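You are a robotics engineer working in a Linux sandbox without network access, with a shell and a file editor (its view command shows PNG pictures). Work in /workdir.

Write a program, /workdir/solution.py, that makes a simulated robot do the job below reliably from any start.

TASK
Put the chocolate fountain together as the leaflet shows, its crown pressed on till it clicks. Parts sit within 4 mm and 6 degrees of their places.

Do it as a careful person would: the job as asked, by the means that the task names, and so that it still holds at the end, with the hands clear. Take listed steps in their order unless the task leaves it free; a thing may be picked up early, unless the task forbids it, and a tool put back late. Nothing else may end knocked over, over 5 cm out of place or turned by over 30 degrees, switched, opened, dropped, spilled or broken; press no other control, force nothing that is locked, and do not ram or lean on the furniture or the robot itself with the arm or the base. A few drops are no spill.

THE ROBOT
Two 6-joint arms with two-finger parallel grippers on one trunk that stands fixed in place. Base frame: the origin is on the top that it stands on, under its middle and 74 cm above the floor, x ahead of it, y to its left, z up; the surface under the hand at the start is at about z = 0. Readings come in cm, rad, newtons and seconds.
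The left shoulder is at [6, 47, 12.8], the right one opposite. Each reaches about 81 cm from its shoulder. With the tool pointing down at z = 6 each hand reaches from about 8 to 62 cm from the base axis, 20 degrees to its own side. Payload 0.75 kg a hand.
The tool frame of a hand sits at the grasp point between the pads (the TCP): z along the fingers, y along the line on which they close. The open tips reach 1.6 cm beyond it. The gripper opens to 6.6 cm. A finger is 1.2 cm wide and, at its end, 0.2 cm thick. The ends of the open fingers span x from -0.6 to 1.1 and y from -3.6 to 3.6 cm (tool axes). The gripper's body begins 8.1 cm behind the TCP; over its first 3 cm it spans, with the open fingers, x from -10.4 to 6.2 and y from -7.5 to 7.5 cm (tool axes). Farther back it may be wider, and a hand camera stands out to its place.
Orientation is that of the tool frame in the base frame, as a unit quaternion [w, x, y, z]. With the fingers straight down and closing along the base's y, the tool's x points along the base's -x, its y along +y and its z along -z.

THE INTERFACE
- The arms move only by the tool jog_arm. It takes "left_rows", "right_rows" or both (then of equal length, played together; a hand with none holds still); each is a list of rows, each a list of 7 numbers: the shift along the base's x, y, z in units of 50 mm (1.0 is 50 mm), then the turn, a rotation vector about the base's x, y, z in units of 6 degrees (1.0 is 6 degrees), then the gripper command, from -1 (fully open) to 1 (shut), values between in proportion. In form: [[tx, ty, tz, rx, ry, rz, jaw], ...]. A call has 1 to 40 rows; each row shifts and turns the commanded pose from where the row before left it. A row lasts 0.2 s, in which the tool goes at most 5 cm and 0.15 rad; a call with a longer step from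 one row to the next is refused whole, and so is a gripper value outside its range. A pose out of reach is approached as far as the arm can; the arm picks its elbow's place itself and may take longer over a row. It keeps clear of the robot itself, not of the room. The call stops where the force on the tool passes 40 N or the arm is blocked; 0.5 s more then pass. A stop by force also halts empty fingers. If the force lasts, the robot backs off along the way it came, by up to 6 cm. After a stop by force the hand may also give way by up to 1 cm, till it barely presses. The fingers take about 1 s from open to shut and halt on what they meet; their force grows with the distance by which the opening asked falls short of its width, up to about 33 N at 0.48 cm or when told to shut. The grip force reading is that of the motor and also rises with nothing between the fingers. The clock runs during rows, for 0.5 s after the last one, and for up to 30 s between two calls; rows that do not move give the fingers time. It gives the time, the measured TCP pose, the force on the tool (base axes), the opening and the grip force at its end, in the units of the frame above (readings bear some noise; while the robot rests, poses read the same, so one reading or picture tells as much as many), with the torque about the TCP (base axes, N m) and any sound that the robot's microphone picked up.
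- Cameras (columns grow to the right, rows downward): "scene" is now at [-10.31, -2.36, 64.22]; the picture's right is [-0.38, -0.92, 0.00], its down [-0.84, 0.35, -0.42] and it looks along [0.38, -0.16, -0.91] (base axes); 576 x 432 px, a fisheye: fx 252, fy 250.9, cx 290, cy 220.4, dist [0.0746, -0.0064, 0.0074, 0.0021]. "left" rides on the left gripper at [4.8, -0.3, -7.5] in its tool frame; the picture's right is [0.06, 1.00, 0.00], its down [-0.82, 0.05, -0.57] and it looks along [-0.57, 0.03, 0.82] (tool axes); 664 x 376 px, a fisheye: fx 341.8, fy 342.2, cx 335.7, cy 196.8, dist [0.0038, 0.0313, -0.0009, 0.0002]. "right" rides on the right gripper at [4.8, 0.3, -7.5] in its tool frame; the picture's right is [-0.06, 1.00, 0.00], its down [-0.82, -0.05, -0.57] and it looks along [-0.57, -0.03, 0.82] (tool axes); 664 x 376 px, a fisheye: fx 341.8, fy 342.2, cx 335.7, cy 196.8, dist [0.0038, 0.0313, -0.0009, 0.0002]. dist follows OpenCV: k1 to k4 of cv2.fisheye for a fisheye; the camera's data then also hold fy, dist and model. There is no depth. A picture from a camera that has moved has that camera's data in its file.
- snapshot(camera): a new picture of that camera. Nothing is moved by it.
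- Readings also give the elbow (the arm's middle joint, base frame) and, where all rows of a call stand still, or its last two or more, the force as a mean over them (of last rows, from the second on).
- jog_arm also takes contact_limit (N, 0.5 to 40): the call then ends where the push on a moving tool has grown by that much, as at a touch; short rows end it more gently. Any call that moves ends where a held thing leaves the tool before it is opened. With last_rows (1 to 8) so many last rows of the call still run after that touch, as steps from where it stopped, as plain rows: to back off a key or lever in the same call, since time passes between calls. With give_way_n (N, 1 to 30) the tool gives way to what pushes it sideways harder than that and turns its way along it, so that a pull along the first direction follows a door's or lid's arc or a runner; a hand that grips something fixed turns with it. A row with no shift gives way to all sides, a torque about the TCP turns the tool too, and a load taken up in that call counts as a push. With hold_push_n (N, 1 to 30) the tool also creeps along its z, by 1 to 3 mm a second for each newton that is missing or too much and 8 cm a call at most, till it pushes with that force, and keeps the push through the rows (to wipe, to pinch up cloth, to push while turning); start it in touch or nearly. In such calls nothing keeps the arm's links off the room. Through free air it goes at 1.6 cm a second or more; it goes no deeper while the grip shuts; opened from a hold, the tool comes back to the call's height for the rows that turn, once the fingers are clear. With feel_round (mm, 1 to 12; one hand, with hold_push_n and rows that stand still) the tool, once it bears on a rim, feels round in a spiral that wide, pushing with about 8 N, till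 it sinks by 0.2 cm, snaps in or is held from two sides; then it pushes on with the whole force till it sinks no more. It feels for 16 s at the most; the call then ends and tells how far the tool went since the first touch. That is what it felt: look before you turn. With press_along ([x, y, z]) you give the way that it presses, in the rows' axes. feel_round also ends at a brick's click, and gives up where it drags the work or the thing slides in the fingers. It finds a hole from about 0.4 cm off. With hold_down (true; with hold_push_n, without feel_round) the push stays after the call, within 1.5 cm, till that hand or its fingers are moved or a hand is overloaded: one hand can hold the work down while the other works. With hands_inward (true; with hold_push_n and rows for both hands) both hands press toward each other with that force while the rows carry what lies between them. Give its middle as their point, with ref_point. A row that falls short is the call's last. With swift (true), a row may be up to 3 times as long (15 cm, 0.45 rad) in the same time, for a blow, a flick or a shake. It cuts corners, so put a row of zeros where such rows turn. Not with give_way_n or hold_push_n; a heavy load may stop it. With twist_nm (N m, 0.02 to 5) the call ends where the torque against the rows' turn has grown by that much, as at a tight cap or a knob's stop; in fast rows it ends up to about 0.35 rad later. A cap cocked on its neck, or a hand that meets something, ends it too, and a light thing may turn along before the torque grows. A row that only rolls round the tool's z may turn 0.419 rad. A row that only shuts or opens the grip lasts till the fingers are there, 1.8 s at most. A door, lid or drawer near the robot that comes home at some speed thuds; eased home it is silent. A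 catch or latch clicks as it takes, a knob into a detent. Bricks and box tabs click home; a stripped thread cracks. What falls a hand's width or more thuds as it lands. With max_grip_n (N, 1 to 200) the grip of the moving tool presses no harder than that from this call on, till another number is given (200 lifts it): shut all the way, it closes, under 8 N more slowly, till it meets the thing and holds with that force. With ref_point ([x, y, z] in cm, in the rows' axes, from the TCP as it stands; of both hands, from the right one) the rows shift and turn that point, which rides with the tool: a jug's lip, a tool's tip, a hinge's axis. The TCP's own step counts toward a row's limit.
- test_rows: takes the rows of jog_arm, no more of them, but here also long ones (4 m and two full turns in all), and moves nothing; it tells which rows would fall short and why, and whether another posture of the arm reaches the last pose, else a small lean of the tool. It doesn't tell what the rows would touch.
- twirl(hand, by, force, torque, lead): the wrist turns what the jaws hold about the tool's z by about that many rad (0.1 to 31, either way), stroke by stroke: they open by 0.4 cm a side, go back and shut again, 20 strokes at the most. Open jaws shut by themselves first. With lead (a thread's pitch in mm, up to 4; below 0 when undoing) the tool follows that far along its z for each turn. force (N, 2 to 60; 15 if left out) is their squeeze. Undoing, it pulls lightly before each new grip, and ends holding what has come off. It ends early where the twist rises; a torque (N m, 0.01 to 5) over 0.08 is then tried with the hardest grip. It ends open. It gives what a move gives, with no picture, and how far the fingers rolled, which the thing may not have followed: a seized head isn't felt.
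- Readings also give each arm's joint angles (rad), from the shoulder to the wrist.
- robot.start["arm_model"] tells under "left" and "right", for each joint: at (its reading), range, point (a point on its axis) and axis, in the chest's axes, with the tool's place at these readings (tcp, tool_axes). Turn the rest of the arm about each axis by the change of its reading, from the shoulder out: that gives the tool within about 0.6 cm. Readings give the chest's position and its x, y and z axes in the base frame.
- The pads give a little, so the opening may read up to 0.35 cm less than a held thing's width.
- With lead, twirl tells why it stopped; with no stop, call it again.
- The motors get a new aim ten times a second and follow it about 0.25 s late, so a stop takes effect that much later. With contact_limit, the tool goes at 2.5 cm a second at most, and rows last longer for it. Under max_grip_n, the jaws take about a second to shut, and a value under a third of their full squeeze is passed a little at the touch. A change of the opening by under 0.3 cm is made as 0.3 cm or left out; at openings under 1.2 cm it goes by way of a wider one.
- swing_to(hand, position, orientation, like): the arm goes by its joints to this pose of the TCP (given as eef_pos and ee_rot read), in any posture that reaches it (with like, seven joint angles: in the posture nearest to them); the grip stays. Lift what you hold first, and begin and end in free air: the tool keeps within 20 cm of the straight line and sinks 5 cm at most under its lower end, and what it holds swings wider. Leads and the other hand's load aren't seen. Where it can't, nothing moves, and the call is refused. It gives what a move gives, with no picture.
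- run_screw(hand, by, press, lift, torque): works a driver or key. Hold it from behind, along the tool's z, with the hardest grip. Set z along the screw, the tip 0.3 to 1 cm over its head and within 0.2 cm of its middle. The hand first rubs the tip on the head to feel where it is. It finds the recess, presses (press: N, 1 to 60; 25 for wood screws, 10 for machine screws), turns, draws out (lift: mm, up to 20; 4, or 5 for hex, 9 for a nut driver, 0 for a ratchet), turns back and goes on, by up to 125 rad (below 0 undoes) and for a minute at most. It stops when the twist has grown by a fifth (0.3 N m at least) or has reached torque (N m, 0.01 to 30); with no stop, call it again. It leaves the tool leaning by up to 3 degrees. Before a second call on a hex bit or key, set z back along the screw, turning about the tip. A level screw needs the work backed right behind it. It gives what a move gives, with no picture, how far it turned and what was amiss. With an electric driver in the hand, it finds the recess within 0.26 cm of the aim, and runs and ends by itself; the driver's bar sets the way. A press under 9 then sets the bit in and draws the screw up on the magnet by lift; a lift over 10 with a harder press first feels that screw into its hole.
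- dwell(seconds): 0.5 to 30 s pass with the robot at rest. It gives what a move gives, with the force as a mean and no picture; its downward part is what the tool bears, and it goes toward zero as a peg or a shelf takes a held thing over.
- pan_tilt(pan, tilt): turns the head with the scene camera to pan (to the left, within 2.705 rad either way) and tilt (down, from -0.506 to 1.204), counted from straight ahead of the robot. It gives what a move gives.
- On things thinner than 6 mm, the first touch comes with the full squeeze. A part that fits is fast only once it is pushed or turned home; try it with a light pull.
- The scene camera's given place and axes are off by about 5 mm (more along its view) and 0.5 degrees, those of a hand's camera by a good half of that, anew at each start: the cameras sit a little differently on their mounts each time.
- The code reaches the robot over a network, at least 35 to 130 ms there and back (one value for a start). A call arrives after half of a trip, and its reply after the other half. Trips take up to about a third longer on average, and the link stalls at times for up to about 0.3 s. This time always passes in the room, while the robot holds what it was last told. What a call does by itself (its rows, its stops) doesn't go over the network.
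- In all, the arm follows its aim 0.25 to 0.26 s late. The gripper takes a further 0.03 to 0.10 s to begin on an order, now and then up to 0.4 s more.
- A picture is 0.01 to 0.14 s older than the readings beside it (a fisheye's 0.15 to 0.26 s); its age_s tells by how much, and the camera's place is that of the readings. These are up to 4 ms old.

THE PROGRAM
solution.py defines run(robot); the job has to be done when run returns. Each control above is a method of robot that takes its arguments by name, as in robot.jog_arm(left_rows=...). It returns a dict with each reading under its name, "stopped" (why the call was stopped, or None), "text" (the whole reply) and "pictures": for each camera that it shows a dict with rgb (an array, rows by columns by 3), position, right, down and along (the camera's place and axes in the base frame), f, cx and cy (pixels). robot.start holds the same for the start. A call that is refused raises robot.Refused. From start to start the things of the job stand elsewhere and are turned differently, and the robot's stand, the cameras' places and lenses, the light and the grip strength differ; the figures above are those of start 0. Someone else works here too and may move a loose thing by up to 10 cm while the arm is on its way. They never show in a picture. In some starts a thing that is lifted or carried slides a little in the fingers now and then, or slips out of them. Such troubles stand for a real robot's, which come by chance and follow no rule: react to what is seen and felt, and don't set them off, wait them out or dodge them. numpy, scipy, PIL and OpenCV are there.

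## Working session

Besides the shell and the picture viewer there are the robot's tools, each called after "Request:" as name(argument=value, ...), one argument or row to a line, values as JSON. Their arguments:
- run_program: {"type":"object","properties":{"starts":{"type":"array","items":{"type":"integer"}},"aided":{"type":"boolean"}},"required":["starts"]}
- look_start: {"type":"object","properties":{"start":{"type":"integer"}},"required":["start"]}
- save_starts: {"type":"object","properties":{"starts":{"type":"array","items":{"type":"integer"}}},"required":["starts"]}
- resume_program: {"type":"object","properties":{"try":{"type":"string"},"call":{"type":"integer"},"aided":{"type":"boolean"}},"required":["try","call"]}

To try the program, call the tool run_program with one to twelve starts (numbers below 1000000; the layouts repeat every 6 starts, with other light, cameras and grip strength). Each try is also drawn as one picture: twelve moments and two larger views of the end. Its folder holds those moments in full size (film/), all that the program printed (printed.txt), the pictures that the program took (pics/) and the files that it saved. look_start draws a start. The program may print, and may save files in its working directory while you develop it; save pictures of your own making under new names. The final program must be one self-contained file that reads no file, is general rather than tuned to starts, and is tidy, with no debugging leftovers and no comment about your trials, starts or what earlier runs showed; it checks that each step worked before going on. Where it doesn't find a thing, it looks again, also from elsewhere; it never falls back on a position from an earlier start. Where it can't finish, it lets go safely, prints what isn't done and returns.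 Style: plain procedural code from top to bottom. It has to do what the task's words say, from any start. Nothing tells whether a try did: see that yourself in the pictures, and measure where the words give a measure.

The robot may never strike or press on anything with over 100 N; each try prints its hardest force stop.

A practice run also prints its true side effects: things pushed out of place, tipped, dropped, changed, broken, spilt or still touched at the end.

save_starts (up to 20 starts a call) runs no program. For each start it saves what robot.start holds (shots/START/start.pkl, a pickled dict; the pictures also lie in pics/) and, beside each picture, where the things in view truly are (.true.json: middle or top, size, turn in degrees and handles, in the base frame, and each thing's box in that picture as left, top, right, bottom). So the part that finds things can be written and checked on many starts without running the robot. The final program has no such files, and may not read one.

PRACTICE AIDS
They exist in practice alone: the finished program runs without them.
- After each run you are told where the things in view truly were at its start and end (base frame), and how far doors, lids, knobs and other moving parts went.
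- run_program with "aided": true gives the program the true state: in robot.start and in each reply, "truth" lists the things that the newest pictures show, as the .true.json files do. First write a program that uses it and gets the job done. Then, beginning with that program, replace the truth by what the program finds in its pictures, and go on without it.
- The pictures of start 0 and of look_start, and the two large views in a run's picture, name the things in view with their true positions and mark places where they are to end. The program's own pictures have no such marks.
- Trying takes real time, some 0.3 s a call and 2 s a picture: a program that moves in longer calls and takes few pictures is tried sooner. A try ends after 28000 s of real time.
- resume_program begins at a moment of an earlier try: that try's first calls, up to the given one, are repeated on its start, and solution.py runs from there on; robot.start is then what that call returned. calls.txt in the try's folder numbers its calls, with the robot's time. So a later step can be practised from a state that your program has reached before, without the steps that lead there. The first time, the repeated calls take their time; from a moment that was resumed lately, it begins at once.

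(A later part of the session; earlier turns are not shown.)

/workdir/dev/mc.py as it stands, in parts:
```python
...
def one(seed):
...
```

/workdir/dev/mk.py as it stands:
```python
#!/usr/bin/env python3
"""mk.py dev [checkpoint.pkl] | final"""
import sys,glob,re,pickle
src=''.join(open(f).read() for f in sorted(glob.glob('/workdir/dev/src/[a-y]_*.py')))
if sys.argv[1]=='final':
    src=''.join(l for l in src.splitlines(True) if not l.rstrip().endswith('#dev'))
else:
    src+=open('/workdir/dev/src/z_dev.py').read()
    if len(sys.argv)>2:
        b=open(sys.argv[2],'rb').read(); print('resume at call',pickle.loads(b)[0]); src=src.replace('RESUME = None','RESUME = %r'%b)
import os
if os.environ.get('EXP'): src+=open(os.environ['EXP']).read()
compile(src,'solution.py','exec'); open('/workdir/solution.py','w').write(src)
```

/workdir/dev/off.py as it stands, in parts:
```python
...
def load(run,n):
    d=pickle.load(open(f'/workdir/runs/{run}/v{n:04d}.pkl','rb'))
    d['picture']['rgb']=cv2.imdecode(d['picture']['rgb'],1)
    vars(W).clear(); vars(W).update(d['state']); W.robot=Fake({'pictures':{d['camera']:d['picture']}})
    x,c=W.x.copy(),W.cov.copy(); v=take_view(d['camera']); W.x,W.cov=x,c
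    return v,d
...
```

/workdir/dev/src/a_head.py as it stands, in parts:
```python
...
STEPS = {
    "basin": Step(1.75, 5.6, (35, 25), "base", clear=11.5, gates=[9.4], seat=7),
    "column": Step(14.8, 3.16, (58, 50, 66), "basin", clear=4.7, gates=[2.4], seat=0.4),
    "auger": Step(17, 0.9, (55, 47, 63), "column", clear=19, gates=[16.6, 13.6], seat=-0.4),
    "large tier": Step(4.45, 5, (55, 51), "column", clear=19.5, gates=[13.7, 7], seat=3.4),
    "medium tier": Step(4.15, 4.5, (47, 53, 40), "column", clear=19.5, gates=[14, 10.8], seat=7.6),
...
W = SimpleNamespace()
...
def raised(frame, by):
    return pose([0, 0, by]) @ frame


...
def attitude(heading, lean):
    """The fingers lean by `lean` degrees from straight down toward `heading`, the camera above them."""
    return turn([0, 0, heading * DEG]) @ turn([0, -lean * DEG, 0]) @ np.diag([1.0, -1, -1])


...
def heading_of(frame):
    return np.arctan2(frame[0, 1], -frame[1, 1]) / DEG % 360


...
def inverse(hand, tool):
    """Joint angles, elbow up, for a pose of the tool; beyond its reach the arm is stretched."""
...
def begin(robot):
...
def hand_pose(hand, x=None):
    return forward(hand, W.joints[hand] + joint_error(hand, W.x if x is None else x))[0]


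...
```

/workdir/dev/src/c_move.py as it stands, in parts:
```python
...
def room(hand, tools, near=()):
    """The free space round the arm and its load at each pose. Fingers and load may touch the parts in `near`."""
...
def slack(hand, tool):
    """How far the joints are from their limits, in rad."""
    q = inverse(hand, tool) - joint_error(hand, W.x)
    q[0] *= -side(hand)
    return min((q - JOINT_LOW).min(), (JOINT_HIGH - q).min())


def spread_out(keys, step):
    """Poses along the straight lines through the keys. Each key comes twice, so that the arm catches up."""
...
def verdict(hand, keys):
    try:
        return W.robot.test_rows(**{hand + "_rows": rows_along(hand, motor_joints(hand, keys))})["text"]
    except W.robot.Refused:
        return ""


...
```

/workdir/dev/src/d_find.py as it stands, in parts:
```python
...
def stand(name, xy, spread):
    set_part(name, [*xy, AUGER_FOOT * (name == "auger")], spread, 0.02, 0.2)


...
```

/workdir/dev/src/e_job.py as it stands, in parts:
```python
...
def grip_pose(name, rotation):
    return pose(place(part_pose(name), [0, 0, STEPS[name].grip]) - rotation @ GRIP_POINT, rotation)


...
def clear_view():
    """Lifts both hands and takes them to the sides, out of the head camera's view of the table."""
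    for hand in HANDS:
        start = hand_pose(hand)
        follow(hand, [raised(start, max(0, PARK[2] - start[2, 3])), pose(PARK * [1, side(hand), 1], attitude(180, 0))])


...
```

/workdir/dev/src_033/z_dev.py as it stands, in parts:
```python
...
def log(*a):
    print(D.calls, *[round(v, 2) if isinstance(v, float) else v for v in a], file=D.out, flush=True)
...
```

```bash
cd /workdir/dev; cat > mcd.py <<'E'
import sys
src=open('mc.py').read().split("if __name__")[0]
exec(src)
_gb=go_best
def go_best(hand,options,near=()):
    try: return _gb(hand,options,near)
    except Trouble:
        print('FAILED go_best',hand,near,len(options),'from',hand_pose(hand)[:3,3],heading_of(hand_pose(hand)),'q',W.joints[hand],file=sys.stderr)
        rows=[]
        for cost,poses in options:
            spare=min(slack(hand,t) for t in poses); sp=room(hand,spread_out(poses,3),near).min()
            rows.append((heading_of(poses[0]),np.degrees(np.arccos(-poses[0][2,2])),spare,sp,*inverse(hand,poses[-1])))
        rows=np.array(rows); print(rows[(rows[:,2]>-0.15)&(rows[:,3]>-1.5)],file=sys.stderr)
        raise SystemExit
one(int(sys.argv[1]))
E
for s in 4 28 31 29 49 11; do echo "--- $s"; python3 mcd.py $s 2>&1 | head -40; done
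```

```text
--- 4
FAILED go_best right ['medium tier'] 135 from [20.58 -6.33 24.16] 114.99999999999997 q [ 0.79 -0.01  2.05  1.48  1.14  1.17]
[[136.    47.    -0.11   2.24   1.41   0.06   2.46   1.47   0.65   0.92]
 [144.    47.    -0.07   1.13   1.37   0.1    2.39   1.32   0.76   0.92]
 [152.    47.    -0.04   0.87   1.34   0.15   2.32   1.2    0.86   0.91]
 [160.    47.    -0.03   0.52   1.33   0.2    2.24   1.09   0.96   0.89]
 [168.    47.    -0.03   0.23   1.33   0.25   2.16   0.99   1.06   0.87]
 [176.    47.    -0.03  -0.41   1.33   0.3    2.08   0.91   1.15   0.84]
 [128.    53.    -0.12   0.38   1.42   0.06   2.56   1.87   0.65   0.64]
 [136.    53.    -0.06   1.32   1.36   0.1    2.5    1.65   0.75   0.7 ]
 [144.    53.    -0.02  -0.23   1.32   0.15   2.42   1.47   0.84   0.74]
 [152.    53.     0.01  -0.73   1.29   0.2    2.34   1.32   0.94   0.76]
 [160.    53.     0.02  -0.72   1.28   0.25   2.26   1.19   1.03   0.77]
 [168.    53.     0.02  -0.74   1.28   0.3    2.17   1.08   1.13   0.77]
 [176.    53.     0.01  -0.73   1.29   0.35   2.07   0.98   1.22   0.76]
 [144.    40.    -0.12   2.06   1.42   0.07   2.35   1.11   0.69   1.17]
 [152.    40.    -0.1    1.43   1.4    0.11   2.29   1.03   0.79   1.12]
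 [160.    40.    -0.08   1.04   1.38   0.16   2.22   0.95   0.89   1.06]
 [168.    40.    -0.08   0.91   1.38   0.21   2.15   0.88   0.99   1.01]
 [176.    40.    -0.08  -0.37   1.38   0.25   2.07   0.81   1.08   0.96]]
--- 28
FAILED go_best right ['medium tier'] 135 from [17.85 -6.44 24.16] 114.99999999999997 q [ 0.86 -0.07  2.12  1.52  1.08  1.16]
[[136.    47.    -0.11   2.26   1.41   0.02   2.51   1.49   0.65   0.89]
 [144.    47.    -0.06   1.27   1.36   0.07   2.44   1.34   0.76   0.9 ]
 [152.    47.    -0.04   0.5    1.34   0.12   2.37   1.21   0.86   0.89]
 [160.    47.    -0.02  -0.31   1.32   0.17   2.29   1.1    0.95   0.87]
 [168.    47.    -0.02  -0.86   1.32   0.22   2.21   1.     1.05   0.85]
 [176.    47.    -0.03  -1.12   1.33   0.27   2.13   0.92   1.14   0.82]
 [128.    53.    -0.12  -0.15   1.42   0.03   2.61   1.89   0.66   0.61]
 [136.    53.    -0.06   1.17   1.36   0.07   2.55   1.66   0.75   0.67]
 [144.    53.    -0.01   0.     1.31   0.12   2.47   1.48   0.84   0.71]
 [152.    53.     0.01  -0.74   1.29   0.17   2.39   1.33   0.94   0.73]
 [160.    53.     0.02  -0.74   1.28   0.22   2.31   1.2    1.03   0.74]
 [168.    53.     0.02  -1.17   1.28   0.27   2.22   1.09   1.12   0.74]
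 [144.    40.    -0.13   1.51   1.43   0.03   2.4    1.13   0.68   1.15]
 [152.    40.    -0.1    0.7    1.4    0.08   2.34   1.04   0.79   1.1 ]
 [160.    40.    -0.08   0.09   1.38   0.12   2.27   0.96   0.88   1.04]
 [168.    40.    -0.08  -0.27   1.38   0.17   2.2    0.89   0.98   0.99]
 [176.    40.    -0.08  -0.36   1.38   0.22   2.13   0.82   1.07   0.94]]
--- 31
FAILED go_best right ['medium tier'] 135 from [22.28 -5.21 24.16] 115.0 q [0.78 0.05 1.97 1.47 1.15 1.18]
[[136.    47.    -0.13   2.99   1.43   0.01   2.54   1.52   0.63   0.88]
 [144.    47.    -0.09   2.41   1.39   0.05   2.47   1.36   0.74   0.89]
 [152.    47.    -0.06   1.6    1.36   0.1    2.4    1.23   0.84   0.88]
 [160.    47.    -0.04   1.21   1.34   0.15   2.32   1.12   0.94   0.87]
 [168.    47.    -0.04   1.18   1.34   0.2    2.24   1.02   1.03   0.85]
 [176.    47.    -0.04   1.19   1.34   0.25   2.16   0.93   1.12   0.82]
 [184.    47.    -0.06   1.44   1.36   0.3    2.08   0.85   1.21   0.79]
 [192.    47.    -0.08  -0.18   1.38   0.35   2.     0.77   1.3    0.75]
 [200.    47.    -0.1   -1.37   1.4    0.39   1.91   0.7    1.38   0.71]
 [128.    53.    -0.15   1.64   1.45   0.01   2.64   1.93   0.65   0.59]
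 [136.    53.    -0.08   1.96   1.38   0.05   2.57   1.69   0.74   0.66]
 [144.    53.    -0.04   1.57   1.34   0.1    2.5    1.51   0.83   0.7 ]
 [152.    53.    -0.01   0.53   1.31   0.15   2.42   1.35   0.92   0.72]
 [160.    53.     0.    -0.06   1.3    0.2    2.34   1.22   1.01   0.73]
 [168.    53.     0.01  -0.11   1.29   0.25   2.25   1.1    1.1    0.73]
 [176.    53.    -0.    -0.09   1.3    0.3    2.16   1.     1.19   0.73]
 [184.    53.    -0.02   0.43   1.32   0.35   2.07   0.91   1.28   0.71]
 [192.    53.    -0.04  -0.29   1.34   0.4    1.98   0.83   1.37   0.69]
 [144.    40.    -0.15   3.66   1.45   0.01   2.43   1.14   0.67   1.15]
 [152.    40.    -0.12   3.08   1.42   0.06   2.36   1.06   0.77   1.1 ]
 [160.    40.    -0.1    2.84   1.4    0.11   2.3    0.97   0.87   1.05]
 [168.    40.    -0.1    2.82   1.4    0.15   2.23   0.9    0.96   0.99]
 [176.    40.    -0.1    2.28   1.4    0.2    2.16   0.83   1.05   0.94]
 [184.    40.    -0.11   1.56   1.41   0.25   2.08   0.76   1.14   0.89]
 [192.    40.    -0.12   0.03   1.42   0.29   2.01   0.7    1.22   0.84]
 [200.    40.    -0.14  -1.11   1.44   0.33   1.94   0.64   1.3    0.78]]
--- 29
FAILED go_best left ['basin'] 90 from [16.31  2.29 20.42] 205.0 q [-1.19  0.31  1.27 -0.35  1.54 -1.62]
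[[160.    35.    -0.14   3.43  -1.44   0.13   2.34  -0.62   1.08  -0.69]
 [168.    35.    -0.12   3.43  -1.42   0.09   2.39  -0.68   1.02  -0.74]
 [176.    35.    -0.1    3.43  -1.4    0.05   2.45  -0.75   0.96  -0.79]
 [184.    35.    -0.09   3.43  -1.39   0.01   2.51  -0.82   0.9   -0.84]
 [192.    35.    -0.08   3.43  -1.38  -0.04   2.57  -0.89   0.83  -0.9 ]
 [200.    35.    -0.09   3.43  -1.39  -0.08   2.62  -0.97   0.75  -0.96]
 [208.    35.    -0.11   3.43  -1.41  -0.13   2.68  -1.06   0.67  -1.02]
 [216.    35.    -0.15   3.43  -1.45  -0.18   2.73  -1.15   0.58  -1.09]]
--- 49
FAILED go_best left () 108 from [16.05  9.7  22.08] 249.99999999999997 q [-0.95 -0.24  2.15 -1.05  0.9  -1.62]
[[165.    40.    -0.13   3.99  -1.43   0.     1.65  -0.65   1.76  -1.2 ]
 [180.    40.    -0.09   5.8   -1.39  -0.11   1.78  -0.69   1.61  -1.37]
 [195.    40.    -0.08   7.54  -1.38  -0.23   1.91  -0.7    1.45  -1.56]
 [210.    40.    -0.1    9.36  -1.4   -0.36   2.02  -0.68   1.28  -1.79]
 [165.    40.    -0.12   4.99  -1.42   0.01   1.47  -0.67   1.9   -1.3 ]
 [180.    40.    -0.08   6.65  -1.38  -0.11   1.61  -0.7    1.75  -1.47]
 [195.    40.    -0.06   8.34  -1.36  -0.23   1.74  -0.7    1.59  -1.65]
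 [210.    40.    -0.08   9.54  -1.38  -0.36   1.85  -0.66   1.42  -1.88]
 [165.    40.    -0.11   4.95  -1.41   0.06   1.25  -0.72   2.05  -1.42]
 [180.    40.    -0.07   6.87  -1.37  -0.07   1.4   -0.72   1.89  -1.57]
 [195.    40.    -0.05   8.91  -1.35  -0.2    1.54  -0.71   1.73  -1.75]
 [210.    40.    -0.06  10.3   -1.36  -0.33   1.66  -0.66   1.56  -1.97]
 [225.    40.    -0.13  11.46  -1.43  -0.45   1.75  -0.55   1.4   -2.24]]
--- 11
FAILED go_best right ['base', 'basin', 'column', 'auger'] 45 from [ 30.09 -34.79   9.09] 328.0 q [ 1.12 -0.08  2.51 -1.07  1.18 -0.78]
[[ 88.    55.    -0.06   2.17   1.34   0.12   1.98   1.05   0.19   1.98]
 [ 96.    55.     0.03   2.17   1.27   0.14   1.95   1.2    0.35   1.73]
 [104.    55.     0.08   2.17   1.22   0.17   1.91   1.21   0.52   1.61]
 [112.    55.     0.13   2.17   1.17   0.21   1.84   1.18   0.68   1.53]
 [120.    55.     0.17   2.17   1.13   0.27   1.76   1.14   0.83   1.48]
 [128.    55.     0.2    2.17   1.1    0.33   1.67   1.1    0.98   1.43]
 [136.    55.     0.22   2.17   1.08   0.39   1.56   1.06   1.13   1.39]
 [144.    55.     0.23   2.17   1.07   0.47   1.44   1.01   1.28   1.36]
 [152.    55.     0.23   2.17   1.07   0.55   1.31   0.98   1.42   1.33]]
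```

```bash
cd /workdir/dev; python3 - <<'E'
import json,numpy as np
np.set_printoptions(precision=1,suppress=True,linewidth=200)
for st in range(6):
    T=json.load(open(f'/workdir/shots/{st}/pics/000_scene.true.json'))['things']
    print(st,' | '.join('%s %s'%(o['name'].replace('fountain ','')[:6],np.array(o['centre'][:2])) for o in sorted(T,key=lambda o:o['name'])))
E
```

```text
0 auger [32.6 29.9] | auger  [32.6 29.9] | base [18.3  1.1] | basin [ 4.6 24.9] | column [35.3 12.1] | crown [ 23.1 -18. ] | large  [ 24.4 -31. ] | leafle [ 45.3 -17.4] | medium [ 10.  -16.1] | small  [  7.8 -32.5]
1 auger [32.2 25.7] | auger  [32.2 25.7] | base [16.6  3.5] | basin [ 6.6 25. ] | column [30.8 14.2] | crown [ 17.1 -17. ] | large  [ 20.6 -33.8] | leafle [ 50.5 -18.6] | medium [  0.4 -18.4] | small  [  1.9 -31.4]
2 auger [25.  29.9] | auger  [25.  29.9] | base [14.9  3.6] | basin [ 7.4 26.1] | column [25.2 20. ] | crown [ 13.3 -14.9] | large  [ 19.  -31.3] | leafle [ 44.  -19.6] | medium [ -0.4 -15.1] | small  [  1.3 -28.4]
3 auger [30.4 17.7] | auger  [30.4 17.7] | base [16.2  1.2] | basin [ 3.6 23.4] | column [19.7 20.5] | crown [ 12.4 -14.5] | large  [ 18.8 -28.3] | leafle [ 47.6 -19.3] | medium [  1.7 -16.5] | small  [  1.9 -30.2]
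4 auger [31.9 27.5] | auger  [31.9 27.5] | base [17.9  2.8] | basin [ 9.1 23.3] | column [28.1 16.6] | crown [ 10.  -17.4] | large  [ 22.9 -33. ] | leafle [ 46.2 -28.4] | medium [ -0.5 -14.4] | small  [  5.7 -32.2]
5 auger [34.1 25.4] | auger  [34.1 25.4] | base [19.9  0.7] | basin [ 7.  22.5] | column [23.  14.2] | crown [ 26.5 -14.9] | large  [ 23.3 -30.1] | leafle [ 49.5 -21.4] | medium [ -0.3 -12.5] | small  [  2.7 -26. ]
```

```bash
cd /workdir/dev; python3 - <<'E'
import pickle,numpy as np
s=pickle.load(open('/workdir/shots/0/start.pkl','rb'))
for h in ('left','right'):
    m=s['arm_model'][h]
    print(h, m if not isinstance(m,dict) else {k:v for k,v in m.items()})
E
ls /workdir/dev /workdir/runs | head -150; grep -h "REFUSED" /workdir/runs/03*/log.txt | head
```

```text
left {'at': [-0.00524, -0.34139, 0.0, 1.62508, 0.00035, 1.87483, -0.00611], 'range': [[-3.05433, 3.05433], [-1.81514, 1.22173], [0.0, 0.0], [0.03491, 3.10669], [-3.05433, 3.05433], [-1.8326, 2.19911], [-3.05433, 3.05433]], 'point': [[6.0, 47.0, -4.8], [6.0, 47.0, 0.0], [6.0, 47.0, 0.0], [1.57, 46.98, 30.27], [20.75, 47.08, 35.93], [30.34, 47.13, 38.76], [30.16, 47.12, 28.29]], 'axis': [[0.0, 0.0, -1.0], [-0.0053, 1.0, 0.0], [0.0, 0.0, 0.0], [-0.0053, 1.0, 0.0], [-0.959, -0.0051, -0.2832], [-0.0052, 1.0, -0.0004], [0.0169, 0.0005, 0.9999]], 'slides': [False, False, False, False, False, False, False], 'tcp': [30.01, 47.12, 18.79], 'tool_axes': [[-0.9999, 0.0002, 0.0161], [0.0001, 1.0, -0.0005], [-0.0161, -0.0005, -0.9999]]}
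right {'at': [0.62797, -0.21188, 0.0, 1.49557, -0.00192, 1.87623, 0.62622], 'range': [[-3.05433, 3.05433], [-1.81514, 1.22173], [0.0, 0.0], [0.03491, 3.10669], [-3.05433, 3.05433], [-1.8326, 2.19911], [-3.05433, 3.05433]], 'point': [[6.0, -47.0, -4.8], [6.0, -47.0, 0.0], [6.0, -47.0, 0.0], [5.61, -47.29, 30.58], [21.13, -36.02, 36.25], [28.89, -30.38, 39.08], [28.75, -30.51, 28.61]], 'axis': [[0.0, 0.0, 1.0], [-0.5875, 0.8092, 0.0], [0.0, 0.0, 0.0], [-0.5875, 0.8092, 0.0], [0.7761, 0.5635, 0.2831], [-0.5871, 0.8095, -0.0019], [-0.0138, -0.0123, -0.9998]], 'slides': [False, False, False, False, False, False, False], 'tcp': [28.62, -30.63, 19.11], 'tool_axes': [[-0.9999, -0.0003, 0.013], [-0.0005, 0.9999, -0.0123], [-0.013, -0.0123, -0.9998]]}
/workdir/dev:
G2.pkl
ba.py
ba2.py
crop.py
e1.py
e2.py
e3.py
e4.py
e5.py
ed.py
exp1.py
exp2.py
exp3.py
exp4.py
exp5.py
fing.py
fr.py
gates.py
geo.py
geo2.py
kin.py
lg.sh
lib0.py
mc.py
mcd.py
mk.py
mk.sh
mont.py
off.py
sm.sh
src
src_023
src_025
src_033
t1.py
t10.py
t11.py
t12.py
t13.py
t14.py
t15.py
t2.py
t20.py
t21.py
t22.py
t23.py
t3.py
t4.py
t5.py
t6.py
t7.py
t8.py
t9.py
tb.py
vis0.py
x1.py
x2.py
x3.py
x4.py
x5.py
y1.py
y2.py

/workdir/runs:
002_start1
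003_start0
004_start0
005_start0
006_start0
006_start3
007_start1
008_start0
009_start0
010_start0
011_start0
012_start0
013_start0
013_start1
014_start1
015_start1
016_start1
017_start0
017_start1
018_start1
019_start1
020_start1
021_start1
022_start1
023_start1
024_start2
024_start4
025_start0
025_start2
025_start3
025_start5
026_start11
026_start6
026_start7
026_start9
027_start10
027_start12
027_start13
027_start14
027_start15
027_start8
028_start14
029_start8
030_start14
031_start15
032_start15
033_start13
034_start14
034_start16
034_start17
034_start18
034_start19
034_start20
034_start21
034_start22
035_start22
036_start22
037_start22
037_start23
037_start24
037_start25
037_start26
037_start27
037_start28
037_start29
037_start30
037_start31
037_start32
037_start33
```

View /workdir/start0/pics/000_scene.png

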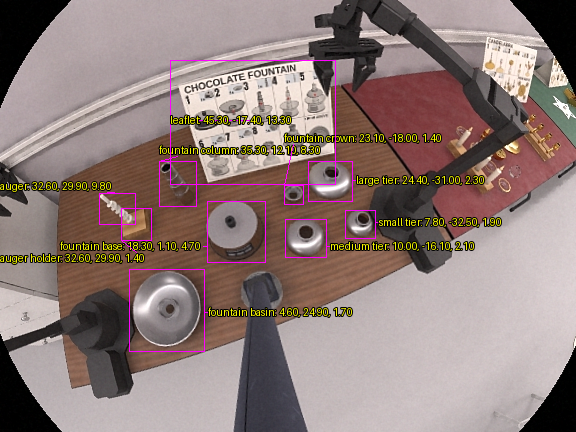

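```bash
cd /workdir/dev; cat > exp6.py <<'E'

def _run(robot):
    begin(robot)
    clear_view()
    for hand,name,spots in (('right','medium tier',[(-1,-12),(-2,-16),(-3,-22),(2,-9)]),('left','basin',[(-1.6,22.8),(-2.5,15.8)])):
        for xy in spots:
            stand(name,xy,0.1)
            for lean in (STEPS[name].leans[0],20):
                for heading in range(180-60*(hand=='right')-20*(hand=='left'),180+60*(hand=='left')+21*(hand=='right')+1,16):
                    tool=grip_pose(name,attitude(heading,lean))
                    text=verdict(hand,[hand_pose(hand),raised(tool,20),tool])
                    log(hand,xy,heading,lean,'q',inverse(hand,tool),'room %.1f'%room(hand,[tool],[name])[0],text[:330].replace('\n',' '))
E
EXP=exp6.py ./mk.py dev
```

```text
(no output)
```

Request:
run_program(
  starts=[0],
  aided=true,
)

```text
start 0: the program ran to its end; ended at 13 s after 74 calls; force stops 0; side effects: none; picture: runs/038_start0/film.png
truly, at the start (base frame, cm): fountain base middle [18.3, 1.1, 4.7], turned -94.0 degrees; fountain basin middle [4.6, 24.9, 1.7], turned -102.0 degrees; fountain column middle [35.3, 12.1, 8.3], turned -75.0 degrees; auger middle [32.6, 29.9, 9.8], turned -91.0 degrees; large tier middle [24.4, -31.0, 2.3], turned -91.0 degrees; medium tier middle [10.0, -16.1, 2.1], turned -85.0 degrees; small tier middle [7.8, -32.5, 1.9], turned -119.0 degrees; fountain crown middle [23.1, -18.0, 1.4], turned -88.0 degrees; leaflet middle [45.3, -17.4, 13.3], turned -96.0 degrees; auger holder middle [32.6, 29.9, 1.4], turned -92.0 degrees
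truly, at the end (base frame, cm): fountain base middle [18.3, 1.1, 4.7], turned -94.0 degrees; fountain basin middle [4.6, 24.9, 1.7], turned -102.0 degrees; fountain column middle [35.3, 12.1, 8.3], turned -75.0 degrees; auger middle [32.6, 29.9, 9.8], turned -91.0 degrees; large tier middle [24.4, -31.0, 2.3], turned -91.0 degrees; medium tier middle [10.0, -16.1, 2.1], turned -85.0 degrees; small tier middle [7.8, -32.5, 1.9], turned -119.0 degrees; fountain crown middle [23.1, -18.0, 1.4], turned -88.0 degrees; auger holder middle [32.6, 29.9, 1.4], turned -92.0 degrees; taper candle middle [19.9, -84.0, 7.0], turned -90.0 degrees
```

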